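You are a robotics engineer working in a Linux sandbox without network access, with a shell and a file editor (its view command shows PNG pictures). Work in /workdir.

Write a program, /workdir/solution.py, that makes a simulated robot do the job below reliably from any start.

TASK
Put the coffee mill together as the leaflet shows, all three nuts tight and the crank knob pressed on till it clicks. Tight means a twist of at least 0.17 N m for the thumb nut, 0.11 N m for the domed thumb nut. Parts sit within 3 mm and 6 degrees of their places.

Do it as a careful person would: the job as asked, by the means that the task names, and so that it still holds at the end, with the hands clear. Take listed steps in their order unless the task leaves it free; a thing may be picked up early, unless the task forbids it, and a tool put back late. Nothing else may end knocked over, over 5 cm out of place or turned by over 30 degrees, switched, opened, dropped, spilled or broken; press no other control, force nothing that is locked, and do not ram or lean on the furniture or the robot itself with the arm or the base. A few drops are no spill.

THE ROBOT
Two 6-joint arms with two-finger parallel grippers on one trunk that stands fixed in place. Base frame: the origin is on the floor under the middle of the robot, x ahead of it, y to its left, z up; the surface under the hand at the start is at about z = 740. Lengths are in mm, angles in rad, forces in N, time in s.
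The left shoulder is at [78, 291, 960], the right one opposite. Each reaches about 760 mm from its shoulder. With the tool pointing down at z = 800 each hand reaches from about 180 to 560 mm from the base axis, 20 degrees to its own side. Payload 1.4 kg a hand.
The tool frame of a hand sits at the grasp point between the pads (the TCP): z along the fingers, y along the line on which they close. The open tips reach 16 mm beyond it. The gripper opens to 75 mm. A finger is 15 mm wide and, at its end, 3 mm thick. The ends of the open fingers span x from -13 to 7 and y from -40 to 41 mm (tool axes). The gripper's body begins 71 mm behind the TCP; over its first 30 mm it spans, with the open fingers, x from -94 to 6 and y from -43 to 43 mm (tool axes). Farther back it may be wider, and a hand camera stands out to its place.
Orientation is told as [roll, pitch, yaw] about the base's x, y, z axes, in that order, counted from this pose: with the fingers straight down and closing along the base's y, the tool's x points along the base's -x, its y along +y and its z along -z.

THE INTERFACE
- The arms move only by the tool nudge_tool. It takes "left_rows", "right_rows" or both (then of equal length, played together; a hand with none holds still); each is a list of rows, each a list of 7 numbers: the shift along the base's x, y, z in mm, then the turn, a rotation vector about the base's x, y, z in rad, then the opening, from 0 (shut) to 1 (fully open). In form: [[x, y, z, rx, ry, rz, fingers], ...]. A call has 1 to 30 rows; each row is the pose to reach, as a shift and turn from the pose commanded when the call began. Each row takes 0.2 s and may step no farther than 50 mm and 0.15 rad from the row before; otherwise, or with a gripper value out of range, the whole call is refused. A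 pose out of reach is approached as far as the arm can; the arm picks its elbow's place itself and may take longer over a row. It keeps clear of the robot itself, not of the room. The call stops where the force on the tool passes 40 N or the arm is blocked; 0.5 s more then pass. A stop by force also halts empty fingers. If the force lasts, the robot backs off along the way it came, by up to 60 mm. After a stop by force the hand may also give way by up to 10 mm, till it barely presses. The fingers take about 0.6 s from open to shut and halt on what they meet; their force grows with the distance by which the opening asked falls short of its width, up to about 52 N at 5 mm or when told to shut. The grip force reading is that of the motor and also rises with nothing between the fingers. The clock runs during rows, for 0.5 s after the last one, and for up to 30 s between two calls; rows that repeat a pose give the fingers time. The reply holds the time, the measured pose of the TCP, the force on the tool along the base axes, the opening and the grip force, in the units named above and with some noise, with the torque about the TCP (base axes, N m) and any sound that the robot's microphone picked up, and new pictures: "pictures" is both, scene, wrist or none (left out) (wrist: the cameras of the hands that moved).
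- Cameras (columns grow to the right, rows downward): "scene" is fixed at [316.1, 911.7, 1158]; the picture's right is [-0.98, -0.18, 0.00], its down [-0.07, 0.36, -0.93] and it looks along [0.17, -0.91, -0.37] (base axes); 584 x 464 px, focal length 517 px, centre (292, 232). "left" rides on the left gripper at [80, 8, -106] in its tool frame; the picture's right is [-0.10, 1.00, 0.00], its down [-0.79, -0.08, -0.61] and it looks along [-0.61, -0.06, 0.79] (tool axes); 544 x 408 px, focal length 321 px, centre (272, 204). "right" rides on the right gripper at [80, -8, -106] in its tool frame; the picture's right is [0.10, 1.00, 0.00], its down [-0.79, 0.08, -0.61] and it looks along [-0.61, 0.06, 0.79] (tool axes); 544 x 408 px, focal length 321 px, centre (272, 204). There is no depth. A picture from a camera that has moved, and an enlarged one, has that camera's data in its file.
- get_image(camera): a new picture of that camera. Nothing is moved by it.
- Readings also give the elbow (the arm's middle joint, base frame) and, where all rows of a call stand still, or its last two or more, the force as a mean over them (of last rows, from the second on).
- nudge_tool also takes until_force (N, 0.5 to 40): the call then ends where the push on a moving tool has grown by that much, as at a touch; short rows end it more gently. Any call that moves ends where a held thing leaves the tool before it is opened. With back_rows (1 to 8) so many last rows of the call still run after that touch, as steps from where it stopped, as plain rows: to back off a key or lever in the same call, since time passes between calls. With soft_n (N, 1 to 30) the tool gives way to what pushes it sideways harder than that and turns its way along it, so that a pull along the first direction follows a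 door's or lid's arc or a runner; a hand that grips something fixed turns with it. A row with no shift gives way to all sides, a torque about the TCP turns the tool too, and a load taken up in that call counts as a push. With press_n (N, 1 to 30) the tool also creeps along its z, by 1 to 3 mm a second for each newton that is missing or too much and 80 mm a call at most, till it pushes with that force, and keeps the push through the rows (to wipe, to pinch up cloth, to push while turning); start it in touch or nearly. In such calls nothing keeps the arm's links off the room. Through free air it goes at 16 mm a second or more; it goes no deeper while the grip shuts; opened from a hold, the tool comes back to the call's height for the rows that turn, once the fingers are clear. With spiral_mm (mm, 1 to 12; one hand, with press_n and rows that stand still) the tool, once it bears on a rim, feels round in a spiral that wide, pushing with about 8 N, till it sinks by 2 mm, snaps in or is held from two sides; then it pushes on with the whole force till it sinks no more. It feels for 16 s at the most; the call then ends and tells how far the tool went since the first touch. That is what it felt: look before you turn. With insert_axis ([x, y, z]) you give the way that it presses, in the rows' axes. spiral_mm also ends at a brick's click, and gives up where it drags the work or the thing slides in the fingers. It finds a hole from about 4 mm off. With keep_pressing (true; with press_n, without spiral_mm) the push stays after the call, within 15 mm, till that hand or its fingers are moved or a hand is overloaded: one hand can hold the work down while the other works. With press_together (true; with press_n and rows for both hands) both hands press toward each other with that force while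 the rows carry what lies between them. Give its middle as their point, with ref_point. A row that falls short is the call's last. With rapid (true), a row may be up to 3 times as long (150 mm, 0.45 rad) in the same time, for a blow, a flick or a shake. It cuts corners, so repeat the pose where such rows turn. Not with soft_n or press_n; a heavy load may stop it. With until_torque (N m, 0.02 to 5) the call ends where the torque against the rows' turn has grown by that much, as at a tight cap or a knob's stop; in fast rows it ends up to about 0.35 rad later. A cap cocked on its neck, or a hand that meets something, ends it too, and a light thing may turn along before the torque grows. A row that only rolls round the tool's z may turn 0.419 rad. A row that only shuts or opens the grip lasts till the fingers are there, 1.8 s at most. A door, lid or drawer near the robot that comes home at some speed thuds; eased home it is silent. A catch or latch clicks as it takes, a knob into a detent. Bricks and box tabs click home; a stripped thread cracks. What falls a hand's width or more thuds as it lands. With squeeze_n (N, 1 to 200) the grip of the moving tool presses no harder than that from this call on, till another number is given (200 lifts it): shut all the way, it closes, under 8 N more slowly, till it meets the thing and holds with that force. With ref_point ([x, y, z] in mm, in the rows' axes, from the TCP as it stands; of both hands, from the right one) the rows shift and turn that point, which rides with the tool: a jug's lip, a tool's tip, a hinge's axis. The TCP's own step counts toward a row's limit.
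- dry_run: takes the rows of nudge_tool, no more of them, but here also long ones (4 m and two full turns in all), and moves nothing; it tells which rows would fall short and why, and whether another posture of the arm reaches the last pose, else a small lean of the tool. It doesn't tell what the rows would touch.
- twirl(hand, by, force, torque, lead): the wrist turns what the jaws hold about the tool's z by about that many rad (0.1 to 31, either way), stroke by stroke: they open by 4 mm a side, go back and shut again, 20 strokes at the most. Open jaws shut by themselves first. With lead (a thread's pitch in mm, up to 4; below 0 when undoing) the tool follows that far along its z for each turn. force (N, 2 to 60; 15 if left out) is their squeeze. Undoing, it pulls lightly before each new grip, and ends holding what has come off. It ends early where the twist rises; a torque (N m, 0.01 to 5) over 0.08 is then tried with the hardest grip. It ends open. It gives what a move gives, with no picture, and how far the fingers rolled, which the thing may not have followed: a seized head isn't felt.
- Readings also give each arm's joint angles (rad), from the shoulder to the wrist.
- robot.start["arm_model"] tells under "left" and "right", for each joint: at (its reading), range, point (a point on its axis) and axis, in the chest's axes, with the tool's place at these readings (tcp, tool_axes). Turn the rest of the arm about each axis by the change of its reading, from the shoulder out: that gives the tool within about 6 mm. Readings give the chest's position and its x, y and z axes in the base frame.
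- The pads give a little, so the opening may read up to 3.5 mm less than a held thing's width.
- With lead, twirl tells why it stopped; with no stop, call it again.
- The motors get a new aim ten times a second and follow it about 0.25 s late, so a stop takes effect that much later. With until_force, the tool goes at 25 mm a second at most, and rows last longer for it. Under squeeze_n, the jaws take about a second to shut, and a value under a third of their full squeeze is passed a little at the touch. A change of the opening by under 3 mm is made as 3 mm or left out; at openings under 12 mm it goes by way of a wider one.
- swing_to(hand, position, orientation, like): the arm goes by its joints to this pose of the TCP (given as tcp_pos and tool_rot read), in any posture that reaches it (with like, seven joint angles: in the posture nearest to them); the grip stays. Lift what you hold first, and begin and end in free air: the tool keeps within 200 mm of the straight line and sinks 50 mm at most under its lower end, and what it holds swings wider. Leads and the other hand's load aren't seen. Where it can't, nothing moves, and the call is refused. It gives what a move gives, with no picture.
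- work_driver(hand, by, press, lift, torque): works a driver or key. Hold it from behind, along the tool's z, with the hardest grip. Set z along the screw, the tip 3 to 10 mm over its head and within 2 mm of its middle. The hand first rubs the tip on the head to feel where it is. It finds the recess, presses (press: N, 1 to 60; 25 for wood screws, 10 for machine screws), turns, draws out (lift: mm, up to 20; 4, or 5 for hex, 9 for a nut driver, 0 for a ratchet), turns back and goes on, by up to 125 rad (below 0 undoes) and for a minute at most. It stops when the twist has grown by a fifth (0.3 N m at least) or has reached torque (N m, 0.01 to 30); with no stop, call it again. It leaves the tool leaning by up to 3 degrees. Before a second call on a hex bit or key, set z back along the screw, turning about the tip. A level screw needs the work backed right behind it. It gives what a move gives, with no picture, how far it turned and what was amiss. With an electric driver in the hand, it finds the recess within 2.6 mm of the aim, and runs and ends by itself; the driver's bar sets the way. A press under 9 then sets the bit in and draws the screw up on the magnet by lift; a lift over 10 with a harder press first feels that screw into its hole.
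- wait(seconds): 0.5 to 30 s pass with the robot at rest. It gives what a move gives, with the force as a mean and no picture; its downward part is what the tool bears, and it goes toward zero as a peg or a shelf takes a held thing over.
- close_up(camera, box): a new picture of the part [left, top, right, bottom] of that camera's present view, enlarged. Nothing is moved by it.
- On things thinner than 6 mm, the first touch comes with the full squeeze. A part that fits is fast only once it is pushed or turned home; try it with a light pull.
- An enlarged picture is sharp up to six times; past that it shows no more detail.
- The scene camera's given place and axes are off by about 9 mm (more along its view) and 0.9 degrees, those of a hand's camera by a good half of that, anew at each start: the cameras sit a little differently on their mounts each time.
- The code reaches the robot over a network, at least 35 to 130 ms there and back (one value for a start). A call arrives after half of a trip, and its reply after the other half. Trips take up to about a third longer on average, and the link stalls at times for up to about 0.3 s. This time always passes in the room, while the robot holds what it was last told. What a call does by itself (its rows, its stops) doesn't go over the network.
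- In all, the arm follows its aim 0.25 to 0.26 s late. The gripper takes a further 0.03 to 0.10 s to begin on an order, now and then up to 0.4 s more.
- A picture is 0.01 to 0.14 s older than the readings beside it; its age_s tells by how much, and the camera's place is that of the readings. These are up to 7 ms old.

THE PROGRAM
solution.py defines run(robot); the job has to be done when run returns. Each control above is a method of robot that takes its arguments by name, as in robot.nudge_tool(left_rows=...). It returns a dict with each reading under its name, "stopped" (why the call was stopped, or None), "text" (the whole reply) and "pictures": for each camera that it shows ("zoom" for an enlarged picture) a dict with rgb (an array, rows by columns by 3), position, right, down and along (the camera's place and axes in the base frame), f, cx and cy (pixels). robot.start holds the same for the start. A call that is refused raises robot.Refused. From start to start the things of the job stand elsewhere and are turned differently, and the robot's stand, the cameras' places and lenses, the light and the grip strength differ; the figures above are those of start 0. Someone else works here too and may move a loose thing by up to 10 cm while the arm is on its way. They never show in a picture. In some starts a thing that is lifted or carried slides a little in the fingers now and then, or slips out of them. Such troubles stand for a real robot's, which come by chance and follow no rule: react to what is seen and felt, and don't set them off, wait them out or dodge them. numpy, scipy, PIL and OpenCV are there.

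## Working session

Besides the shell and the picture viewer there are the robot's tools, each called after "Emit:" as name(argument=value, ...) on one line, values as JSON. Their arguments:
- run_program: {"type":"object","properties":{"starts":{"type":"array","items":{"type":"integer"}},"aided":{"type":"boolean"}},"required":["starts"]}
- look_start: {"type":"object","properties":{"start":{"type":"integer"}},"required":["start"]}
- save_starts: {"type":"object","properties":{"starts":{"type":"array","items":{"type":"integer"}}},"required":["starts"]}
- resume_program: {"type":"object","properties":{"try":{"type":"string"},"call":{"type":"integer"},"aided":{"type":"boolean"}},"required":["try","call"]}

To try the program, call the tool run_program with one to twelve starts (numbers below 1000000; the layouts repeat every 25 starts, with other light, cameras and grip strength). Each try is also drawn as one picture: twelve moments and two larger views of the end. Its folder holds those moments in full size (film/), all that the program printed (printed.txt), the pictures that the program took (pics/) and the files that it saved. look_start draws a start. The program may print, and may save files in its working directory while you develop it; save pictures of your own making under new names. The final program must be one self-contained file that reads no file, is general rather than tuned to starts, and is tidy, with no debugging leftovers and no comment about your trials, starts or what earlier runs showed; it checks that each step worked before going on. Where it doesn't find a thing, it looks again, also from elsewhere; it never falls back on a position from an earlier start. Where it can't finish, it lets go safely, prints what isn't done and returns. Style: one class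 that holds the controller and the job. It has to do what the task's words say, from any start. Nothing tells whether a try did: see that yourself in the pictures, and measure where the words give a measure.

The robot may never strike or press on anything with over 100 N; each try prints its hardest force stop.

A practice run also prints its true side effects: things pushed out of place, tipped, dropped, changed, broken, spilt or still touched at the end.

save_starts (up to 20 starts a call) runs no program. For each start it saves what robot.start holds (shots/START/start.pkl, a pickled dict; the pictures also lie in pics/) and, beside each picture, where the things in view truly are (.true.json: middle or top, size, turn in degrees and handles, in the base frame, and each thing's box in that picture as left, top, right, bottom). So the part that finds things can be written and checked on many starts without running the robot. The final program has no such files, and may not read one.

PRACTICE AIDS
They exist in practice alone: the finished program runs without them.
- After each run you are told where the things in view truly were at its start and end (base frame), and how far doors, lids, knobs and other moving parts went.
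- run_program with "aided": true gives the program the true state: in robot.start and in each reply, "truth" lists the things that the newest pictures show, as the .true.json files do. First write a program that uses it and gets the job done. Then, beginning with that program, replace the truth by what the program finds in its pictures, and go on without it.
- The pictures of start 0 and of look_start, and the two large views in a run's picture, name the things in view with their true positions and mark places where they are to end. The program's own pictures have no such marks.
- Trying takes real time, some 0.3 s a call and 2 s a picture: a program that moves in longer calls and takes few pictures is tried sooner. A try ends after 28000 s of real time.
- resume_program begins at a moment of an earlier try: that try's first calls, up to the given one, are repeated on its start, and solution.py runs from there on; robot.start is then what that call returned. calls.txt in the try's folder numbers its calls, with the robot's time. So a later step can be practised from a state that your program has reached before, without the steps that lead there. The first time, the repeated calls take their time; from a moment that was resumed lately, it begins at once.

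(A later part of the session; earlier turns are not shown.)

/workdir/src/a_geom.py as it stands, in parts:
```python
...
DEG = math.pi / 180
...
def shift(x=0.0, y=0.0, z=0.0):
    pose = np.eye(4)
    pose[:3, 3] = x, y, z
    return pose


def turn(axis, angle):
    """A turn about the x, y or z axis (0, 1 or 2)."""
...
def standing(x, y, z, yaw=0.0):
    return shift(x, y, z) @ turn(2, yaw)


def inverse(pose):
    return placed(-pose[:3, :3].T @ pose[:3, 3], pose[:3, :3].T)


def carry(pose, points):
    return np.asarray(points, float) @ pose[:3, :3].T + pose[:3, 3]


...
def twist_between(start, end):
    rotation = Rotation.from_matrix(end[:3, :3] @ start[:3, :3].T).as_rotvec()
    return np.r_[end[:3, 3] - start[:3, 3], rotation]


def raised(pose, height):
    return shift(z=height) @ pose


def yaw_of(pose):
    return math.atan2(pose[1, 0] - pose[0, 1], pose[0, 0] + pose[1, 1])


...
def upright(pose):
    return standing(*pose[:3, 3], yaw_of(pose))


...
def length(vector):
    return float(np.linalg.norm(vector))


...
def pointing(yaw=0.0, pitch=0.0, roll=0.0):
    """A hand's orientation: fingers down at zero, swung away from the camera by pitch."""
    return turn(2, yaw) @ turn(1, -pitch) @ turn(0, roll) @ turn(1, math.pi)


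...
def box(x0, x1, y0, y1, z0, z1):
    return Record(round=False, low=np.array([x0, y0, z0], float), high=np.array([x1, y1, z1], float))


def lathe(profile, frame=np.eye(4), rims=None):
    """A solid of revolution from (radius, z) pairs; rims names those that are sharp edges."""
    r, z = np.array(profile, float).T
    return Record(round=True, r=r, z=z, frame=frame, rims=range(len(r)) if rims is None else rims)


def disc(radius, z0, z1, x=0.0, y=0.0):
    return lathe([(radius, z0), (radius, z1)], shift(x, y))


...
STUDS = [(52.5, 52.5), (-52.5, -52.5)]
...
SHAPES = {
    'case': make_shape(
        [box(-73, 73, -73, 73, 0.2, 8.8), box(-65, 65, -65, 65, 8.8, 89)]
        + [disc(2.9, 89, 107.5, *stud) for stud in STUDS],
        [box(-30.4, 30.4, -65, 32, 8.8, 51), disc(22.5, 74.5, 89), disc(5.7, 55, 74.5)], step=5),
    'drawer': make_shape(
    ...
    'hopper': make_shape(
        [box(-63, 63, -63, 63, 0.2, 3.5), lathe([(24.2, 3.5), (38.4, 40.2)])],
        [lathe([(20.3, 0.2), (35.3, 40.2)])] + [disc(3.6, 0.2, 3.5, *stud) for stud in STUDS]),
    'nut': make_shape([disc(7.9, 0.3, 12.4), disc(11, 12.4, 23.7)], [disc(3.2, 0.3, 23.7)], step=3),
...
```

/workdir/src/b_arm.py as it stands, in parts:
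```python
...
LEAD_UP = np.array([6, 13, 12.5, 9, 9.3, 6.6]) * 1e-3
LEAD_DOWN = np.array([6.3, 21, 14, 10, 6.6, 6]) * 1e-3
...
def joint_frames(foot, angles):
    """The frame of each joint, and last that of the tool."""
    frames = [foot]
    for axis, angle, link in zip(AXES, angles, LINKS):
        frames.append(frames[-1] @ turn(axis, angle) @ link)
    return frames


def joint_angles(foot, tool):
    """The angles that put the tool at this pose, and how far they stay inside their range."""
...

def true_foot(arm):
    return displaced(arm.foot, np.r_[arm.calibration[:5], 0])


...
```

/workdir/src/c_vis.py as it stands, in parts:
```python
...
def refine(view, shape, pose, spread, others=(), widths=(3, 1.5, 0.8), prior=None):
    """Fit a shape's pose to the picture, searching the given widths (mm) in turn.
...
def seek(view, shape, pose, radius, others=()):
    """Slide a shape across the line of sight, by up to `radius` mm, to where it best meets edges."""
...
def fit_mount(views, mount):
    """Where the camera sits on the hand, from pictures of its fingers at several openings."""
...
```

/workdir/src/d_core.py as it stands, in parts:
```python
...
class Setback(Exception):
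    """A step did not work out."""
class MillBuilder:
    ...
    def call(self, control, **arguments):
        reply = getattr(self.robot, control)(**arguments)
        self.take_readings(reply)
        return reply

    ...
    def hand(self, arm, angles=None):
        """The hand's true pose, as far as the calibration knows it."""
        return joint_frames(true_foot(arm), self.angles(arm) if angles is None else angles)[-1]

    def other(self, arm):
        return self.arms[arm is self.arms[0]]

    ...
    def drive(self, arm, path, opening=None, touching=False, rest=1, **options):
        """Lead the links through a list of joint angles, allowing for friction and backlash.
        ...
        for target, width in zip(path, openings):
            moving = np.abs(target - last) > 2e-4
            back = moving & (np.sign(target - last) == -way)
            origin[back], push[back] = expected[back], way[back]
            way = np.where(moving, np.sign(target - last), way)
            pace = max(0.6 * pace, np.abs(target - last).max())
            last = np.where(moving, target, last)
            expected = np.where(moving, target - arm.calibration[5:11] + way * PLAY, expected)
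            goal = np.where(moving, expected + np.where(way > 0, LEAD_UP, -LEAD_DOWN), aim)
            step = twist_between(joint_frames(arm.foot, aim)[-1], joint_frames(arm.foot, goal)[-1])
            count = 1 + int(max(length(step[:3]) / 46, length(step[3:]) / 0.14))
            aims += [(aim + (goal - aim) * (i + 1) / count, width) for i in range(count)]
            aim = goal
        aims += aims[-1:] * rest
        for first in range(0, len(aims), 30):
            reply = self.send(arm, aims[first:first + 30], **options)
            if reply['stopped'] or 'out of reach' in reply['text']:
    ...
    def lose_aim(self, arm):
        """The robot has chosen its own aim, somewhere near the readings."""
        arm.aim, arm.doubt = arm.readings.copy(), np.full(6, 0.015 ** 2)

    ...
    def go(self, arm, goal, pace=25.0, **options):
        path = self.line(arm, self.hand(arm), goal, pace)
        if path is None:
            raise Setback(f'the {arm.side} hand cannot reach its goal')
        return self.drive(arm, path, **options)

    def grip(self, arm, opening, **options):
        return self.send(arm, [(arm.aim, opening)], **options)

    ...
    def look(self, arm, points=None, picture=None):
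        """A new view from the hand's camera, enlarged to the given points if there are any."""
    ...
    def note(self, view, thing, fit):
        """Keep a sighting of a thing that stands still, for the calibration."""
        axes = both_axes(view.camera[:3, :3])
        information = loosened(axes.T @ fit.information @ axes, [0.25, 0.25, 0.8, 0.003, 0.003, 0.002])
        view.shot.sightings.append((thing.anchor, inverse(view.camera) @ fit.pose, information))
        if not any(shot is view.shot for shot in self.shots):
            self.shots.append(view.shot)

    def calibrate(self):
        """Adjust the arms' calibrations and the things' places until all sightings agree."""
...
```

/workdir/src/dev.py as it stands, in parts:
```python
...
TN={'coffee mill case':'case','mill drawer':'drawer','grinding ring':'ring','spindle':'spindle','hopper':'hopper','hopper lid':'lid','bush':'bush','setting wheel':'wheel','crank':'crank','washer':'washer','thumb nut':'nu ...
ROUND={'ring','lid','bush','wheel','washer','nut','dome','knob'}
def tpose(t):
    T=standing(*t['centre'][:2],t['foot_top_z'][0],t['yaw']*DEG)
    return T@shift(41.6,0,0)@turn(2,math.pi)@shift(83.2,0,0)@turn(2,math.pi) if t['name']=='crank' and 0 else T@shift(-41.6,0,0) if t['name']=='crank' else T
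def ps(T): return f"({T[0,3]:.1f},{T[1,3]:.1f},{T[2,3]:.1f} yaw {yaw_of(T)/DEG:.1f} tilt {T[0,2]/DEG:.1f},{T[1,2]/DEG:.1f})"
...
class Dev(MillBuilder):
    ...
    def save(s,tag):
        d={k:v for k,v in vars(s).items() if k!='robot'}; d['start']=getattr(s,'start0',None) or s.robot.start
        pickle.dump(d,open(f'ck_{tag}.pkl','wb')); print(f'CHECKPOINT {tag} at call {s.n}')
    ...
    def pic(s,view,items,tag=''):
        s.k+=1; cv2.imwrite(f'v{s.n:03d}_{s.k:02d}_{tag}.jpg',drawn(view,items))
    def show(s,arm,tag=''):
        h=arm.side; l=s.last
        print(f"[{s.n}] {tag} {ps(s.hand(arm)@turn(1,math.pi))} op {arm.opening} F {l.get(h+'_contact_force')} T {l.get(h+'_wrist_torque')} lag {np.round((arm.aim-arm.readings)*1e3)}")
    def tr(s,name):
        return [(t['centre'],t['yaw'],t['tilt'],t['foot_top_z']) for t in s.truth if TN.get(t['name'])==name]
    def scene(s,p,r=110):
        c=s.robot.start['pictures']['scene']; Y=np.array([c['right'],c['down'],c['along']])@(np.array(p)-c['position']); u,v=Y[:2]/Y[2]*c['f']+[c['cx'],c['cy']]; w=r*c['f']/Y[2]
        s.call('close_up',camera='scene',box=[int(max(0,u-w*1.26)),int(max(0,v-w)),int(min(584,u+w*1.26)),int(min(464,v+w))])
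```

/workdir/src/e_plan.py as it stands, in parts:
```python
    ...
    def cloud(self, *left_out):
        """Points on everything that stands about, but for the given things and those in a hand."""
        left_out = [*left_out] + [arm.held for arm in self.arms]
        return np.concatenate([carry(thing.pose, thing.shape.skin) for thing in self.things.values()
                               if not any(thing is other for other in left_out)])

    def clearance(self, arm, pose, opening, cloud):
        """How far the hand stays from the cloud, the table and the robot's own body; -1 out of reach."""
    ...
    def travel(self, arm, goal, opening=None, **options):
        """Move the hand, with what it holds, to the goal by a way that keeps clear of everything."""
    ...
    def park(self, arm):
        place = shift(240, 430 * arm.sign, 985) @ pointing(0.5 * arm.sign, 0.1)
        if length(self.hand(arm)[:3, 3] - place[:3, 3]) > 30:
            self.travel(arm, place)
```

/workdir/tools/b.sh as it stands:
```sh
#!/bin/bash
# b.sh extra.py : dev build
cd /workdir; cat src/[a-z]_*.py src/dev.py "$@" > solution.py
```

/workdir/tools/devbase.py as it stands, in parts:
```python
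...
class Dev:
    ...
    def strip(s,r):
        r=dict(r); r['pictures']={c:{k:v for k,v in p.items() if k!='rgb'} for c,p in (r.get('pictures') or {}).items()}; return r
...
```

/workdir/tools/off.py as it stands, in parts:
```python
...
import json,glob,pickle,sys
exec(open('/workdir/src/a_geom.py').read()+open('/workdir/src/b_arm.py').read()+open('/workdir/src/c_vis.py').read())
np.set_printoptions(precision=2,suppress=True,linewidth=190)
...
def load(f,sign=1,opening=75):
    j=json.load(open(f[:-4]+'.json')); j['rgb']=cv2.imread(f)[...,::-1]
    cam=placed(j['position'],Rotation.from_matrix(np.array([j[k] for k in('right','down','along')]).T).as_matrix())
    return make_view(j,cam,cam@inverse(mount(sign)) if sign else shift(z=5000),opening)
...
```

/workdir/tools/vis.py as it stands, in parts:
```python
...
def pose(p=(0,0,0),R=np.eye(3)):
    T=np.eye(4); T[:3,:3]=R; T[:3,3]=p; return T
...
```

View /workdir/start0/pics/000_scene.png

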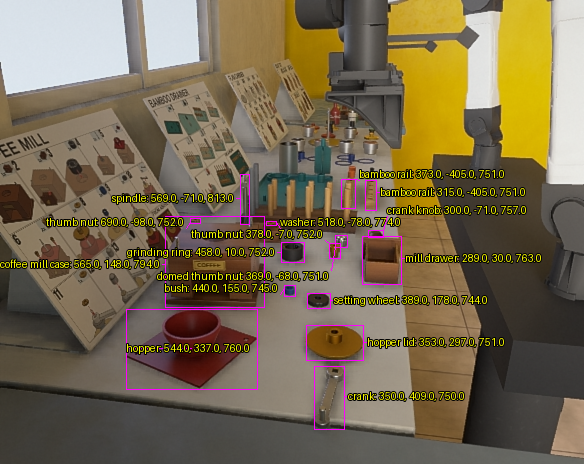

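View /workdir/start0/pics/000_left.png

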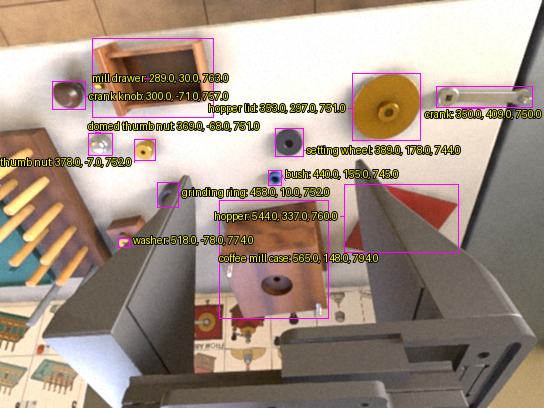

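```bash
cd /workdir && python - <<'E'
import re
p='src/a_geom.py'; s=open(p).read()
s=s.replace("""        [box(-63, 63, -63, 63, 0.2, 3.5), lathe([(24.2, 3.5), (38.4, 40.2)])],
        [lathe([(20.3, 0.2), (35.3, 40.2)])] + [disc(3.6, 0.2, 3.5, *stud) for stud in STUDS]),""",
"""        [box(-63, 63, -63, 63, 0.2, 3.5), lathe([(26, 3.5), (38.3, 31), (38.4, 40.2)], rims=[0, 2])],
        [lathe([(21.7, 0.2), (35.2, 31), (35.3, 40.2)], rims=[0, 2])]
        + [disc(3.6, 0.2, 3.5, *stud) for stud in STUDS]),""")
s=s.replace("disc(22.5, 74.5, 89), disc(5.7, 55, 74.5)]","disc(22.5, 77, 89), disc(5.7, 58, 77)]")
open(p,'w').write(s)
p='src/b_arm.py'; s=open(p).read()
s=s.replace('''def true_foot(arm):''','''def joint_leads(angles, way):
    """How far each aim must lead its joint; the shoulder's friction grows with the arm's reach."""
    reach = joint_frames(np.eye(4), angles)[4][:2, 3]
    return np.where(way > 0, LEAD_UP, -LEAD_DOWN) * np.r_[1, np.clip(length(reach) / 325, 0.75, 1.5), np.ones(4)]


def true_foot(arm):''')
open(p,'w').write(s)
p='src/d_core.py'; s=open(p).read()
s=s.replace("expected + np.where(way > 0, LEAD_UP, -LEAD_DOWN), aim)","expected + joint_leads(target, way), aim)")
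open(p,'w').write(s)
E
cat > exp/ph.py <<'E'
def pinch(x,y,tip,yaw,pitch=0.0):
    back=np.interp(pitch/DEG,[0,10,30,45],[7,7,2.5,0])
    return standing(x,y,tip,yaw)@shift(-back)@pointing(0,pitch)@shift(-8,0,-15.5)
def rimpinch(az,flip,pitch):
    return turn(2,az)@shift(0,36.6,31)@pinch(0,0,0,flip,pitch)@shift(0,0,0)
GR=dict(ring=(44,14),spindle=(10,64),nut=(22,13),lid=(22,11.5),bush=(18,2.5),wheel=(36,2),crank=(22,2.5),washer=(20,-2),dome=(24,3),knob=(31,14),hopper=(3,0))
class Ph(Dev):
    def others(s,t): return [(o.shape,o.pose) for o in s.things.values() if o is not t and length(o.pose[:3,3]-t.pose[:3,3])<260]
    def locate(s,arm,t,radius=10,spread=(6,6,1.5,.01,.01,.05),margin=12,pts=None):
        sh=t.shape
        if pts is None: pts=carry(t.pose,list(itertools.product(*zip(sh.low-margin,sh.high+margin))))
        v=s.look(arm,pts)
        if arm.held: arm.held.pose=s.part(arm)
        oth=s.others(t)
        T=seek(v,sh,t.pose,radius,oth); f=refine(v,sh,T,spread,oth,prior=t.pose)
        print(f'[{s.n}] locate',t.name,ps(f.pose),'moved',f.pose[:3,3]-t.pose[:3,3],round(f.support,2),f.count); s.pic(v,[(sh,f.pose)],t.name); t.pose=f.pose; return v
    def case(s,arm):
        c=s.things['case']; T0=c.pose; s.locate(arm,c,spread=(6,6,3,.02,.02,.03)); M=c.pose@inverse(T0)
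        for t in s.things.values():
            if getattr(t,'fitted',0): t.pose=M@t.pose
    def inhand(s,arm,v=None,tilt=.04):
        t=arm.held; sh=t.shape; hand=s.hand(arm); T=hand@arm.grasp
        v=v or s.look(arm,carry(T,list(itertools.product(*zip(sh.low-5,sh.high+5))))); hand=v.tool
        T=seek(v,sh,hand@arm.grasp,5); f=refine(v,sh,T,[4,4,2,tilt,tilt,.06 if not t.anchor.round else 1e-3],prior=hand@arm.grasp)
        g=inverse(hand)@f.pose; print(f'[{s.n}] inhand',t.name,twist_between(arm.grasp,g)*[1,1,1,57,57,57],'origin',g[:3,3],round(f.support,2),f.count); s.pic(v,[(sh,f.pose)],'held'); arm.grasp=g; t.pose=f.pose
    def pick(s,arm,t,G,width,squeeze=200,lift=40,extra=16,**k):
        op=min(75,width+extra); rnd=t.anchor.round; y0=yaw_of(t.pose)
        s.travel(arm,raised(t.pose@G,45),opening=op); s.locate(arm,t,**k)
        t.pose=standing(*t.pose[:3,3],y0) if rnd else upright(t.pose)
        s.go(arm,raised(t.pose@G,20),pace=8); s.go(arm,t.pose@G,pace=4); print('   at grasp',twist_between(t.pose@G,s.hand(arm))*[1,1,1,57,57,57])
        s.grip(arm,0,squeeze_n=squeeze); s.show(arm,'gripped')
        arm.held=t; arm.grasp=inverse(s.hand(arm))@t.pose
        if t.name in('hopper','drawer'): arm.doubt=arm.doubt+.015**2
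        if lift: s.go(arm,raised(s.hand(arm),lift),pace=8); s.inhand(arm,tilt=.08)
    def hold_at(s,arm,P): return P@inverse(arm.grasp)
    def part(s,arm): return s.hand(arm)@arm.grasp
    def rel(s,arm): return ps(inverse(s.things['case'].pose)@s.part(arm))
    def release(s,arm,op,up=30):
        if arm.held.name in('hopper','drawer'): arm.doubt=arm.doubt+.015**2
        arm.held.pose=s.part(arm); arm.held.fitted=True; s.grip(arm,op); arm.held=None
        if up: s.go(arm,raised(s.hand(arm),up),pace=8,pictures='wrist')
    def score(s,arm,H,width,cl,hs):
        room=min(joint_angles(true_foot(arm),raised(H,h))[1] for h in hs)
        if room<.05: return -99
        c=min(s.clearance(arm,raised(H,h),width,cl) for h in hs)
        return (min(c,8) if c>0 else -50)+20*min(room,.3)-abs(joint_angles(true_foot(arm),H)[0][5])
    def plan(s,t,seat,entry,turns=None,arms=None,pitches=(13,0,25,35),top=None):
        kind=t.name.strip('2'); width,tip=GR[kind]; cl=s.cloud(t); out=[]; P=s.things['case'].pose@seat; top=top or entry+12
        for arm in arms or s.arms:
            for p in pitches:
                if kind=='hopper': Gs=[rimpinch(a*DEG,f,p*DEG) for a in range(0,360,15) for f in(0,math.pi)]
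                else: Gs=[pinch(0,0,tip,y*DEG,p*DEG) for y in (range(0,360,15) if kind not in('washer','crank') else (0,180) if kind=='crank' else (90,270))]
                A=[s.score(arm,t.pose@G,min(75,width+16),cl,(0,45)) for G in Gs]
                if turns is None:
                    G=Gs[int(np.argmax(A))]; B=[(s.score(arm,P@turn(2,y*DEG)@G,width+8,cl,(0,top)),y) for y in range(0,360,15)]
                    out.append((min(max(A),max(B)[0])-abs(p-13)*.1,arm.side,p,max(B)[1],G))
                else:
                    out+=[(min(a,s.score(arm,P@turn(2,y*DEG)@G,width+8,cl,(0,top)))-abs(p-13)*.1,arm.side,p,y,G) for a,G in zip(A,Gs) if a>-20 for y in turns]
        b=max(out,key=lambda o:o[0]); print('plan',t.name,b[:4]); return s.arms[b[1]=='right'],b[4],seat@turn(2,b[3]*DEG)
    def wiggle(s,arm,goal,radii,yaw=0,n=6,**k):
        path=[]; P=goal@arm.grasp
        for i in range(n*len(radii)):
            r=radii[i//n]; a=i*2*math.pi/n*1.07
            path.append(joint_angles(true_foot(arm),shift(r*math.cos(a),r*math.sin(a))@P@turn(2,yaw*math.sin(a*.62))@inverse(arm.grasp))[0])
        return s.drive(arm,path+[joint_angles(true_foot(arm),goal)[0]],touching=True,**k)
    def insert(s,arm,seat,entry,over=1.5,hover=10,probe=5,top=None):
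        case=s.things['case']; t=arm.held
        at=lambda h,d=(0,0): s.hold_at(arm,shift(*d)@case.pose@raised(seat,h))
        H=lambda: (inverse(case.pose@seat)@s.part(arm))[2,3]
        top=top or entry+hover; s.travel(arm,at(top+3))
        if top>entry+hover: s.case(arm); s.inhand(arm); s.go(arm,at(entry+hover),pace=8)
        for k in range(4):
            s.case(arm); s.inhand(arm)
            s.go(arm,at(entry+2.5),pace=3); print('   over',s.rel(arm))
            s.go(arm,at(max(-over,entry-probe)),pace=2,touching=True); s.show(arm,'down'); print('   down',s.rel(arm))
            if H()<entry-3 or entry<4: break
            for r in (1.2,2.2):
                s.wiggle(arm,at(max(-over,entry-probe)),[r],yaw=0.015*(t.name=='hopper')); s.show(arm,'wiggled'); print('   wig',s.rel(arm))
                if H()<entry-3: break
            if H()<entry-3: break
            s.go(arm,at(entry+hover),pace=5)
        else: raise Setback('not in')
        if entry-probe>-over: s.go(arm,at(-over),pace=4,touching=True,pictures='wrist'); s.show(arm,'down')
        for r in (1.2,2.2,2.2):
            if H()<1.5: break
            s.wiggle(arm,at(min(-over,H()-5)),[r]); s.show(arm,'wiggled'); print('   wig',s.rel(arm))
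        s.call('get_image',camera=arm.side)
        print('   seated',s.rel(arm),s.tr(t.name.strip('2')),s.tr('case'))
    def fit(s,name,seat,entry,turns=None,lift=40,top=None,**k):
        t=s.things[name]; arm,G,seat=s.plan(t,seat,entry,turns,top=top,**k); w=GR[name.strip('2')][0]
        if getattr(s,'used',arm) is not arm: s.park(s.used)
        s.used=arm
        s.pick(arm,t,G,w,lift=lift); s.insert(arm,seat,entry,top=top); return arm
    def begin(s,robot,arms):
        for t in robot.start['truth']:
            n=TN.get(t['name'])
            if n:
                key=n if n not in s.things else n+'2'
                if n in s.things and length(s.things[n].pose[:2,3]-t['centre'][:2])<5: continue
                s.things[key]=Record(name=key,shape=SHAPES[n],pose=tpose(t),anchor=Record(pose=tpose(t),round=n in ROUND))
        case=s.things['case']; c=case.pose[:3,3]
        def sight(arm,view,first):
            corr=np.eye(4)
            for t in sorted(s.things.values(),key=lambda t:t.name!='case'):
                T=corr@t.anchor.pose; oth=[(o.shape,corr@o.anchor.pose) for o in s.things.values() if o is not t]
                if t is case:
                    T=seek(view,t.shape,T,45 if first else 20,oth); f=refine(view,t.shape,T,[20,20,20,.08,.08,.08],oth,(9,6,4,2,1.5)); corr=f.pose@inverse(t.anchor.pose)
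                else:
                    T=seek(view,t.shape,T,6,oth); f=refine(view,t.shape,T,[5,5,3,.02,.02,.05],oth,(2,1.5))
                if f.support>.6 and f.count>25 and t.name!='spindle': s.note(view,t,f)
            s.calibrate()
        for arm in s.arms:
            view=s.look(arm,picture=robot.start['pictures'][arm.side]); arm.fingers=fit_mount([view],arm.mount); arm.calibration[11:]=arm.fingers.twist
        for arm in arms:
            o=s.other(arm); s.go(o,shift(230,o.sign*430,980)@pointing(.5*o.sign,5*DEG))
            for i,(yaw,pitch,dz,back) in enumerate([(0,5,0,110),(-50,5,-20,100),(-85,8,-10,60),(45,10,-30,80),(-20,25,-20,130)]):
                yaw*=arm.sign*DEG; p=c[:2]-back*np.array([math.cos(yaw),math.sin(yaw)])
                try: r=s.go(arm,shift(*p,985+dz)@pointing(yaw,pitch*DEG),pace=35,pictures='wrist',rest=2)
                except Setback as e: print(e); continue
                sight(arm,s.look(arm,picture=r['pictures'][arm.side]),i<2)
        M=case.anchor.pose@inverse(case.pose)
        for t in s.things.values(): t.pose=t.anchor.pose if t.name!='spindle' else M@t.pose
def G(x,y,z,yaw,pitch=0,roll=0): return shift(x,y,z)@pointing(yaw*DEG,pitch*DEG,roll*DEG)
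E
cat > exp/p6.py <<'E'
def run(robot):
    s=Ph(robot); L,R=s.arms; T=s.things; s.begin(robot,[L]); case=T['case']; s.save('cal')
    a=s.fit('ring',shift(z=78),11,arms=[L]); s.release(a,54); print(s.tr('ring')); s.save('ring')
    a=s.fit('spindle',shift(z=60),18,turns=(0,90,180,270),arms=[L],top=48); s.release(a,24,60); print(s.tr('spindle')); s.locate(a,T['spindle'],spread=(3,3,2,.05,.05,.2)); s.save('spindle')
    a=s.fit('hopper',shift(z=89),18.5,turns=(0,180),arms=[L],pitches=(0,13,25),top=110); s.release(a,16); print(s.tr('hopper')); s.save('hopper')
    nut=min(('nut','nut2'),key=lambda n:T[n].pose[0,3]); stud=min(STUDS,key=lambda p:length(carry(case.pose,(*p,0))[:2]-(60,300)))
    t=T[nut]; a,Gn,seat=s.plan(t,shift(*stud,92.5),15,arms=[L],pitches=(0,)); s.pick(a,t,Gn,22)
    at=lambda h: s.hold_at(a,case.pose@raised(seat,h))
    s.travel(a,at(30)); s.case(a); s.inhand(a); s.go(a,at(18),pace=3); print(s.rel(a)); s.save('nutover')
    s.go(a,at(9),pace=2,touching=True); s.show(a); print(s.rel(a)); s.inhand(a); s.scene(s.part(a)[:3,3],50); print(s.tr('nut'))
    for k in range(3):
        r=s.call('twirl',hand='left',by=6.3,force=15,lead=1.5,torque=0.2); print(r['text']); s.lose_aim(a); s.call('get_image',camera='left'); print(s.tr('nut'),s.tr('case'))
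E
tools/b.sh exp/ph.py exp/p6.py; python -c "import solution"
```

```text
(no output)
```

Emit:
run_program(starts=[15], aided=true)

```text
start 15: the program ran to its end; ended at 344 s after 104 calls; force stops 0; side effects: cm spindle is still touched; picture: runs/024_start15/film.png
truly, at the start (base frame, mm): coffee mill case middle [403.0, 215.0, 794.0], turned -95.0 degrees; mill drawer middle [371.0, 45.0, 763.0], turned 80.0 degrees; grinding ring middle [530.0, 189.0, 752.0], turned 108.0 degrees; spindle middle [540.0, -4.0, 813.0], turned -69.0 degrees; hopper middle [543.0, 479.0, 760.0], turned -166.0 degrees; hopper lid middle [304.0, 375.0, 751.0], turned -161.0 degrees; bush middle [563.0, 85.0, 745.0], turned 85.0 degrees; setting wheel middle [254.0, 221.0, 744.0], turned -103.0 degrees; crank middle [233.0, 494.0, 750.0], turned 94.0 degrees; washer middle [492.0, -23.0, 774.0], turned -69.0 degrees; thumb nut middle [572.0, 265.0, 752.0], turned 134.0 degrees; thumb nut middle [287.0, 130.0, 752.0], turned 139.0 degrees; domed thumb nut middle [227.0, 63.0, 751.0], turned -16.0 degrees; crank knob middle [478.0, 75.0, 757.0], turned -169.0 degrees; bamboo peg middle [315.0, -105.0, 790.0], turned -90.0 degrees; bamboo peg middle [315.0, -149.0, 790.0], turned -90.0 degrees
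truly, at the end (base frame, mm): coffee mill case middle [386.0, 197.0, 794.0], turned -121.0 degrees; mill drawer middle [371.0, 45.0, 763.0], turned 80.0 degrees; grinding ring middle [386.0, 197.0, 830.0], turned 163.0 degrees; spindle middle [389.0, 194.0, 866.0], turned -40.0 degrees; hopper middle [385.0, 197.0, 850.0], turned 59.0 degrees; hopper lid middle [304.0, 375.0, 751.0], turned -161.0 degrees; bush middle [563.0, 85.0, 745.0], turned 85.0 degrees; setting wheel middle [254.0, 221.0, 744.0], turned -103.0 degrees; crank middle [233.0, 494.0, 750.0], turned 94.0 degrees; washer middle [490.0, -22.0, 774.0], turned -68.0 degrees; thumb nut middle [572.0, 265.0, 752.0], turned 134.0 degrees; thumb nut middle [368.0, 268.0, 852.0], turned 131.0 degrees; domed thumb nut middle [227.0, 63.0, 751.0], turned -16.0 degrees; crank knob middle [478.0, 75.0, 757.0], turned -169.0 degrees; bamboo rail middle [265.0, -355.0, 751.0], turned -90.0 degrees; bamboo rail middle [323.0, -355.0, 751.0], turned -90.0 degrees
t rose to the torque asked for
[([572.0, 265.0, 752.0], 134.0, 0, [740.0, 764.0]), ([364.0, 269.0, 852.0], 143.0, 0, [840.0, 864.0])] [([401.0, 206.0, 794.0], -105.0, 0, [740.0, 848.0])]
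   [101] twirl the force on the tool changed by as much as was asked; the commanded pose is now the measured one ['stopped: the force on the tool changed by as much as was asked; the commanded pose is now the measured one', 'fingers rolled: 0.14', 'strokes: 2']
time_s: 268.9
left_tcp_pos: [383.1, 266.3, 875.3]
left_tool_rot: [0.103, -0.131, -2.195]
left_contact_force: [-0.6, -0.5, 0.0]
left_wrist_torque: [-0.25, 0.03, 0.03]
left_opening: 74.8
left_grasp_force: 0.1
left_joint angles: [0.14, 0.175, 0.0, 2.047, 0.888, 1.407, -2.047]
left_elbow: [125.0, 290.8, 1220.2]
right_tcp_pos: [234.6, -435.7, 978.3]
right_tool_rot: [-0.003, -0.089, -0.505]
right_contact_force: [0.0, -0.3, -0.4]
right_wrist_torque: [-0.02, -0.01, -0.02]
right_opening: 75.0
right_grasp_force: 0.1
right_joint angles: [-0.641, -0.11, 0.0, 1.925, 1.237, 1.562, -0.136]
right_elbow: [53.0, -295.2, 1222.1]
chest position: [-0.1, -0.0, 959.9]
chest axes: [[1.0, 0.0, 0.0], [0.0, 1.0, 0.0], [0.0, 0.0, 1.0]]
stopped: the force on the tool changed by as much as was asked; the commanded pose is now the measured one
fingers rolled: 0.14
strokes: 2
[([572.0, 265.0, 752.0], 134.0, 0, [740.0, 764.0]), ([364.0, 269.0, 852.0], 128.0, 0, [840.0, 864.0])] [([383.0, 198.0, 794.0], -120.0, 0, [740.0, 848.0])]
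   [103] twirl None ['fingers rolled: 0.052', 'strokes: 3']
time_s: 344.2
left_tcp_pos: [373.7, 271.9, 870.0]
left_tool_rot: [0.091, -0.152, -2.142]
left_contact_force: [-1.4, -0.7, 1.9]
left_mean force: [-0.7, -0.06, 2.26]
left_wrist_torque: [-0.08, -0.08, -0.03]
left_opening: 74.8
left_grasp_force: 0.0
left_joint angles: [0.12, 0.164, 0.0, 2.08, 0.88, 1.395, -2.012]
left_elbow: [123.0, 292.1, 1220.1]
right_tcp_pos: [234.6, -435.6, 978.2]
right_tool_rot: [-0.003, -0.089, -0.505]
right_contact_force: [0.3, -1.2, -0.4]
right_mean force: [0.1, 0.06, 0.03]
right_wrist_torque: [-0.02, 0.0, -0.01]
right_opening: 75.0
right_grasp_force: 0.1
right_joint angles: [-0.641, -0.11, 0.0, 1.925, 1.237, 1.562, -0.136]
right_elbow: [53.0, -295.2, 1222.1]
chest position: [-0.1, -0.0, 959.9]
chest axes: [[1.0, 0.0, 0.0], [0.0, 1.0, 0.0], [0.0, 0.0, 1.0]]
fingers rolled: 0.052
strokes: 3
[([572.0, 265.0, 752.0], 134.0, 0, [740.0, 764.0]), ([368.0, 268.0, 852.0], 131.0, 0, [840.0, 864.0])] [([386.0, 197.0, 794.0], -121.0, 0, [740.0, 848.0])]
```

```bash
cd /workdir && grep -vE '^(left|right)_|^chest|^time_s' runs/024_start15/printed.txt | cut -c1-260; ls runs/024_start15 | head -80; tail -15 runs/024_start15/calls.txt | cut -c1-200
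```

```text
CHECKPOINT cal at call 6
plan ring (np.float64(8.908006756172412), 'left', 13, 285)
[8] locate ring (521.9,191.5,739.0 yaw 108.7 tilt 0.2,-0.3) moved [-0.35  1.47 -1.  ] 0.85 468
   at grasp [-0.06  0.01  1.35  0.06 -0.35 -0.11]
[11] gripped (521.2,194.3,769.2 yaw -101.3 tilt 2.5,12.6) op 42.8 F [-2.0, -1.0, 2.8] T [0.14, 0.08, 0.02] lag [ 5. 21.  4. -5. -7. -6.]
[13] inhand ring [-0.11 -1.25 -0.   -0.06  0.68  0.02] origin [ 4.15 -0.05 30.02] 0.9 545
[15] locate case (393.3,216.0,742.0 yaw -94.2 tilt -0.3,0.3) moved [-1.58  0.16  2.04] 0.93 221
[16] inhand ring [ 0.2   0.05 -0.23 -0.1  -0.12  0.02] origin [ 4.36 -0.   29.79] 0.94 549
   over (-0.3,-2.0,89.1 yaw -75.1 tilt 0.2,0.3)
[18] down (389.3,217.9,856.4 yaw -19.2 tilt -12.9,4.7) op 42.8 F [-0.5, -0.7, 2.4] T [0.06, 0.08, -0.04] lag [  6.  16.  11. -12.  -8.   8.]
   down (-0.3,-0.8,84.4 yaw -75.0 tilt 0.1,0.1)
[19] down (388.6,218.1,848.0 yaw -19.2 tilt -12.9,4.7) op 42.8 F [-0.4, -1.5, 2.2] T [0.07, 0.04, -0.05] lag [ 6. 17.  5. -8. -8.  8.]
   seated (-0.5,-1.6,76.0 yaw -75.0 tilt 0.1,0.1) [([403.0, 215.0, 830.0], -169.0, 1, [818.0, 843.0])] [([403.0, 215.0, 794.0], -95.0, 0, [740.0, 848.0])]
[([403.0, 215.0, 830.0], -169.0, 0, [818.0, 842.0])]
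CHECKPOINT ring at call 22
plan spindle (np.float64(11.354608634661819), 'left', 35, 90)
[24] locate spindle (532.9,-1.7,748.2 yaw -68.4 tilt 0.1,-0.2) moved [-2.37 -0.69  0.23] 0.82 275
   at grasp [ 0.48  0.32  3.56 -0.03 -0.37  0.07]
[27] gripped (530.9,1.0,833.0 yaw -53.5 tilt -19.9,26.5) op 9.0 F [-0.8, 1.8, 3.7] T [0.08, 0.13, -0.02] lag [-6. 25. 11. -8. -8.  9.]
[29] inhand spindle [-1.05 -0.26  1.55 -0.99 -0.12 -1.52] origin [45.29 -0.51 72.56] 0.75 197
[31] locate case (394.2,216.1,740.6 yaw -94.1 tilt -0.1,0.0) moved [ 0.88  0.11 -1.4 ] 0.84 115
[32] inhand spindle [ 0.47  0.02 -0.21 -0.99  0.71 -1.41] origin [45.76 -0.49 72.35] 0.69 195
[34] locate case (394.3,216.4,741.2 yaw -94.1 tilt -0.1,-0.2) moved [0.17 0.26 0.53] 0.86 155
[35] inhand spindle [ 0.84  0.07 -0.33 -0.67  1.44 -0.62] origin [46.6  -0.42 72.02] 0.77 196
   over (-1.0,-1.3,79.3 yaw 90.0 tilt 0.0,0.4)
[37] down (386.5,216.5,899.2 yaw 6.3 tilt -34.3,-4.2) op 9.0 F [-0.3, 1.4, 3.1] T [0.01, 0.12, -0.06] lag [-11.  11.  13. -17.  16.  10.]
   down (-1.1,-1.6,72.5 yaw 90.0 tilt 0.0,0.4)
[38] down (386.4,216.6,886.0 yaw 6.4 tilt -34.4,-4.1) op 9.0 F [-0.8, 1.4, 3.8] T [0.0, 0.23, -0.06] lag [-10.  16.  13. -19.  14.  10.]
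   seated (-1.0,-1.5,59.3 yaw 90.0 tilt -0.0,0.2) [([401.0, 215.0, 865.0], -9.0, 2, [800.0, 931.0])] [([403.0, 215.0, 794.0], -95.0, 0, [740.0, 848.0])]
[([403.0, 216.0, 865.0], -9.0, 0, [800.0, 930.0])]
[42] locate spindle (391.7,215.0,801.4 yaw -7.0 tilt 0.5,0.0) moved [-1.18 -2.31  0.93] 0.83 236
CHECKPOINT spindle at call 42
plan hopper (np.float64(11.788991532822845), 'left', 25, 180)
[44] locate hopper (534.4,481.0,739.9 yaw -165.3 tilt -0.9,-0.6) moved [ 1.07 -0.63 -0.1 ] 0.66 490
   at grasp [ 0.1  -1.81 -1.26  0.16  0.27 -0.17]
[47] gripped (497.6,486.0,787.0 yaw 74.6 tilt -5.9,-23.5) op 3.6 F [-4.1, -2.3, 4.4] T [-0.02, -0.18, -0.07] lag [  9.  15.  15. -17. -17. -10.]
[49] inhand hopper [ 1.91  0.87  0.62 -2.2  -0.95  0.64] origin [ 17.22 -36.35  45.09] 0.73 589
[51] locate case (395.8,216.0,741.4 yaw -94.0 tilt 0.0,-0.1) moved [ 1.45 -0.34  0.22] 0.95 19
[52] inhand hopper [-0.12  0.05 -0.04  0.11 -0.12  0.17] origin [ 17.1  -36.3   45.05] 0.73 592
[54] locate case (393.7,214.7,741.1 yaw -94.0 tilt 0.2,0.3) moved [-2.07 -1.28 -0.24] 0.99 84
[55] inhand hopper [-0.02  0.18 -0.23 -0.16 -0.13 -0.11] origin [ 17.08 -36.12  44.81] 0.73 592
   over (-4.6,0.6,111.8 yaw -179.5 tilt 0.2,-0.2)
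[57] down (414.8,251.1,894.6 yaw -33.5 tilt -18.6,14.5) op 3.2 F [-0.4, 1.6, 1.6] T [0.11, 0.01, -0.04] lag [-15.  25.  16. -15.  -8.   8.]
   down (-3.2,1.7,106.8 yaw -179.5 tilt 0.1,-0.6)
[58] wiggled (415.8,250.5,895.0 yaw -33.7 tilt -18.7,14.7) op 3.2 F [5.6, -1.9, -1.5] T [0.1, 0.06, -0.01] lag [ -2. -11.  17. -13.  15.   9.]
   wig (-2.5,2.9,107.2 yaw -179.7 tilt -0.0,-0.8)
[59] wiggled (415.7,251.1,895.0 yaw -33.5 tilt -18.9,14.6) op 3.2 F [4.7, 0.1, 0.0] T [0.11, 0.08, -0.01] lag [-4. -8. 13. -8. 15.  6.]
   wig (-3.1,3.1,107.2 yaw -179.4 tilt -0.1,-0.9)
[61] locate case (393.3,215.4,742.5 yaw -93.9 tilt 0.0,0.3) moved [-0.39  0.61  1.39] 0.96 97
[62] inhand hopper [ 0.15 -0.08 -0.21  0.01 -0.03  0.01] origin [ 17.24 -36.2   44.6 ] 0.73 592
   over (-2.4,-0.4,111.1 yaw -179.8 tilt -0.1,0.1)
[64] down (413.2,250.2,894.7 yaw -33.5 tilt -18.6,14.6) op 3.2 F [0.9, 1.6, 1.1] T [-0.02, 0.02, -0.09] lag [-12.  23.  13. -12.  11.   5.]
   down (-1.5,0.9,105.7 yaw -179.6 tilt -0.1,-0.4)
[65] wiggled (413.7,249.8,895.4 yaw -33.7 tilt -18.9,14.7) op 3.2 F [1.6, -2.2, -1.3] T [0.06, 0.03, -0.01] lag [ 2. -8.  9. -7. 12.  7.]
   wig (-1.2,1.6,106.3 yaw -179.8 tilt -0.1,-0.8)
[66] wiggled (415.1,249.4,895.2 yaw -33.6 tilt -18.8,14.6) op 3.2 F [5.9, -1.3, -1.0] T [0.1, 0.16, 0.0] lag [  3. -16.  19. -11.  13.   5.]
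   wig (-0.9,3.0,106.1 yaw -179.7 tilt -0.1,-0.6)
[68] locate case (393.3,215.2,742.9 yaw -93.8 tilt -0.0,0.3) moved [ 0.01 -0.14  0.35] 0.98 93
[69] inhand hopper [-0.11 -0.03  0.12 -0.   -0.19 -0.05] origin [ 17.12 -36.23  44.72] 0.72 592
   over (-0.8,0.5,111.8 yaw -179.9 tilt -0.0,-0.2)
[71] down (412.9,249.4,895.4 yaw -33.7 tilt -18.4,14.6) op 3.2 F [0.1, 0.8, 0.9] T [0.06, 0.05, -0.05] lag [-10.  24.  13. -14.  12.  12.]
   down (-0.9,0.5,105.9 yaw -179.9 tilt -0.0,-0.4)
[72] wiggled (413.2,250.1,895.7 yaw -33.6 tilt -18.7,14.6) op 3.2 F [5.6, -1.4, -0.7] T [0.06, 0.03, -0.06] lag [ 1. -9. 10. -9. 13.  8.]
   wig (-1.5,1.1,106.2 yaw -179.8 tilt -0.1,-0.7)
[73] wiggled (412.9,249.6,895.5 yaw -33.7 tilt -18.6,14.6) op 3.2 F [4.1, -0.7, -2.4] T [0.03, 0.04, -0.04] lag [  3. -10.  12. -12.  14.   7.]
   wig (-1.0,0.7,106.0 yaw -179.8 tilt -0.0,-0.5)
[75] locate case (393.6,215.8,742.8 yaw -93.7 tilt -0.3,0.3) moved [ 0.26  0.56 -0.03] 0.96 97
[76] inhand hopper [-0.15 -0.01  0.13 -0.04 -0.21 -0.06] origin [ 16.98 -36.24  44.85] 0.74 593
   over (-0.4,1.1,113.4 yaw 179.9 tilt -0.1,-0.4)
[78] down (411.5,249.5,894.5 yaw -33.9 tilt -18.4,14.6) op 3.2 F [-0.4, 1.8, 1.6] T [0.0, -0.04, -0.1] lag [-11.  25.   7. -10.  14.   9.]
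   down (-0.4,-0.6,105.0 yaw 179.9 tilt -0.1,-0.4)
[79] wiggled (411.2,249.7,893.2 yaw -33.6 tilt -18.3,14.4) op 3.2 F [6.4, -1.9, -0.6] T [0.11, 0.01, -0.05] lag [  3. -12.   5.  -8.  14.   5.]
   wig (-0.6,-0.9,103.7 yaw -179.8 tilt -0.1,-0.2)
[80] down (411.1,249.8,880.1 yaw -33.7 tilt -18.0,14.4) op 3.2 F [-0.2, -0.1, 1.0] T [0.02, 0.09, 0.02] lag [-10.  22.  16. -23.  14.  -6.]
[81] wiggled (411.8,249.9,877.5 yaw -33.9 tilt -18.3,14.5) op 3.2 F [4.0, -2.3, -1.9] T [0.14, -0.04, 0.05] lag [  2. -12.  10. -15.  -5.  -2.]
   wig (-1.0,-0.4,87.9 yaw 180.0 tilt -0.0,-0.3)
   seated (-1.0,-0.4,87.9 yaw 180.0 tilt -0.0,-0.3) [([403.0, 216.0, 850.0], 86.0, 0, [830.0, 870.0])] [([403.0, 215.0, 794.0], -95.0, 0, [740.0, 848.0])]
[([403.0, 216.0, 850.0], 86.0, 0, [830.0, 870.0])]
CHECKPOINT hopper at call 84
plan nut2 (np.float64(12.214809802777205), 'left', 0, 315)
[86] locate nut2 (276.2,132.0,738.9 yaw 139.8 tilt 0.1,-0.1) moved [-2.58  2.   -1.07] 0.9 212
   at grasp [-0.61  0.3  -0.13 -0.29 -0.23 -0.22]
[89] gripped (276.1,131.7,766.8 yaw -55.5 tilt -0.2,0.2) op 20.4 F [-0.5, 2.5, 4.0] T [-0.1, 0.05, 0.03] lag [-5. 15.  6. -3.  9. -4.]
[91] inhand nut2 [ 2.32 -0.38 -0.87  0.08  0.   -0.  ] origin [ 2.62 -0.14 27.02] 0.96 211
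[93] locate case (392.2,214.2,741.1 yaw -94.3 tilt 0.4,0.4) moved [-1.45 -1.58 -1.77] 0.71 380
[94] inhand nut2 [-0.11  0.02  0.4  -0.29  0.1   0.  ] origin [ 2.51 -0.12 27.42] 0.93 209
(-53.0,-51.7,110.2 yaw -44.6 tilt 0.2,-0.0)
CHECKPOINT nutover at call 95
[96]  (347.5,272.6,874.3 yaw 25.6 tilt -0.1,0.1) op 20.2 F [1.4, 2.4, 5.7] T [0.07, 0.1, 0.03] lag [ -6.  20.  22. -24. -10. -11.]
(-52.7,-51.7,105.8 yaw -44.7 tilt 0.2,-0.2)
[97] inhand nut2 [ 0.01  0.11 -0.04 -0.28 -0.1   0.  ] origin [ 2.52 -0.01 27.38] 0.94 212
[([572.0, 265.0, 752.0], 134.0, 0, [740.0, 764.0]), ([357.0, 271.0, 860.0], -140.0, 1, [848.0, 872.0])]
   [99] twirl the twist at the wrist rose to the torque asked for ['fingers rolled: 0.768', 'strokes: 2', 'stopped: the twist at the wrist rose to the torque asked for']
fingers rolled: 0.768
strokes: 2
stopped: the twist at the wrist rose to the torque asked for
[([572.0, 265.0, 752.0], 134.0, 0, [740.0, 764.0]), ([364.0, 269.0, 852.0], 143.0, 0, [840.0, 864.0])] [([401.0, 206.0, 794.0], -105.0, 0, [740.0, 848.0])]
   [101] twirl the force on the tool changed by as much as was asked; the commanded pose is now the measured one ['stopped: the force on the tool changed by as much as was asked; the commanded pose is now the measured one', 'fingers rolled: 0.14', 'strokes: 2'
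stopped: the force on the tool changed by as much as was asked; the commanded pose is now the measured one
fingers rolled: 0.14
strokes: 2
[([572.0, 265.0, 752.0], 134.0, 0, [740.0, 764.0]), ([364.0, 269.0, 852.0], 128.0, 0, [840.0, 864.0])] [([383.0, 198.0, 794.0], -120.0, 0, [740.0, 848.0])]
   [103] twirl None ['fingers rolled: 0.052', 'strokes: 3']
fingers rolled: 0.052
strokes: 3
[([572.0, 265.0, 752.0], 134.0, 0, [740.0, 764.0]), ([368.0, 268.0, 852.0], 131.0, 0, [840.0, 864.0])] [([386.0, 197.0, 794.0], -121.0, 0, [740.0, 848.0])]
calls.txt
ck_cal.pkl
ck_hopper.pkl
ck_nutover.pkl
ck_ring.pkl
ck_spindle.pkl
film
film.png
pics
printed.txt
solution.py
v008_01_ring.jpg
v013_02_held.jpg
v015_03_case.jpg
v016_04_held.jpg
v024_05_spindle.jpg
v029_06_held.jpg
v031_07_case.jpg
v032_08_held.jpg
v034_09_case.jpg
v035_10_held.jpg
v042_11_spindle.jpg
v044_12_hopper.jpg
v049_13_held.jpg
v051_14_case.jpg
v052_15_held.jpg
v054_16_case.jpg
v055_17_held.jpg
v061_18_case.jpg
v062_19_held.jpg
v068_20_case.jpg
v069_21_held.jpg
v075_22_case.jpg
v076_23_held.jpg
v086_24_nut2.jpg
v091_25_held.jpg
v093_26_case.jpg
v094_27_held.jpg
v097_28_held.jpg
90 143.4 s nudge_tool
91 143.4 s close_up
92 149.7 s nudge_tool
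93 149.8 s close_up
94 150.0 s close_up
95 151.8 s nudge_tool
96 153.6 s nudge_tool
97 153.6 s close_up
98 153.7 s close_up
99 201.8 s twirl
100 201.8 s get_image
101 268.9 s twirl
102 268.9 s get_image
103 344.2 s twirl
104 344.3 s get_image
```

View /workdir/runs/024_start15/film.png

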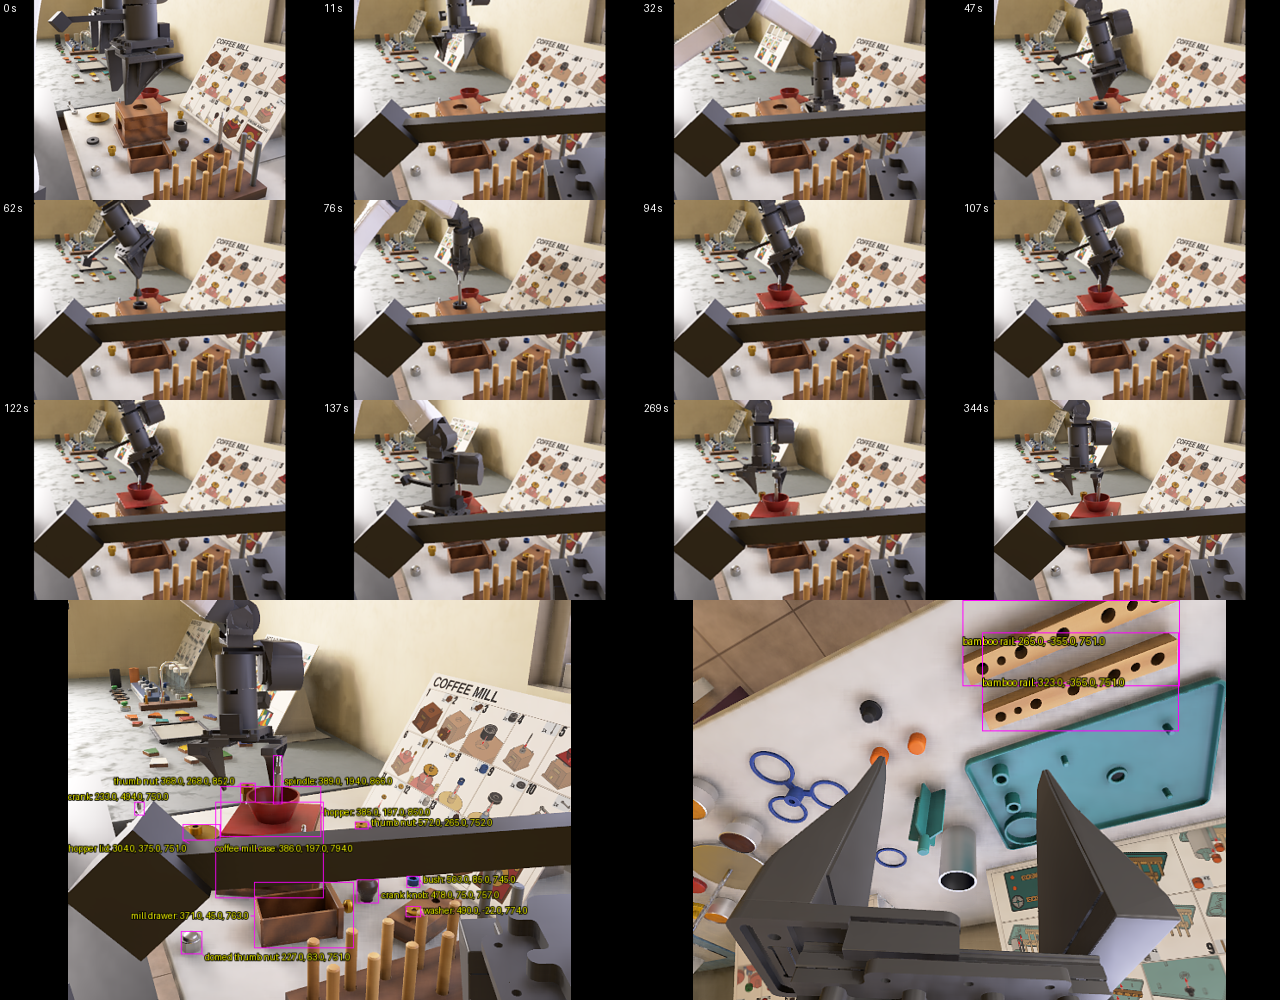

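```bash
cd /workdir
cat > exp/p8.py <<'E'
def run(robot):
    s=Ph.load(robot,'/workdir/runs/024_start15/ck_spindle.pkl'); L,R=s.arms; T=s.things; case=T['case']
    t=T['hopper']; a,Gh,seat=s.plan(t,shift(z=89.5),18,(0,180),arms=[L],pitches=(13,25),top=110); s.pick(a,t,Gh,3)
    at=lambda h,d=(0,0): s.hold_at(a,shift(*d)@case.pose@raised(seat,h))
    s.travel(a,at(113)); s.go(a,at(30),pace=8); s.save('hopover')
    for d in [(0,0),(2,0),(0,2),(-2,0),(0,-2)]:
        s.case(a); s.inhand(a); s.go(a,at(20,d),pace=3); print('over',s.rel(a)); t0=s.last['time_s']
        r=s.call('nudge_tool',left_rows=[[0]*7]*3,press_n=4,spiral_mm=4,insert_axis=[0,0,-1],pictures='wrist'); s.lose_aim(a); s.show(a)
        print('after',s.rel(a),s.last['time_s']-t0,s.tr('hopper'),s.tr('case'))
        s.go(a,raised(s.hand(a),118-(inverse(case.pose)@s.part(a))[2,3]),pace=4); s.go(a,at(40),pace=5); s.go(a,at(30),pace=4)
E
tools/b.sh exp/ph.py exp/p8.py
```

```text
(no output)
```

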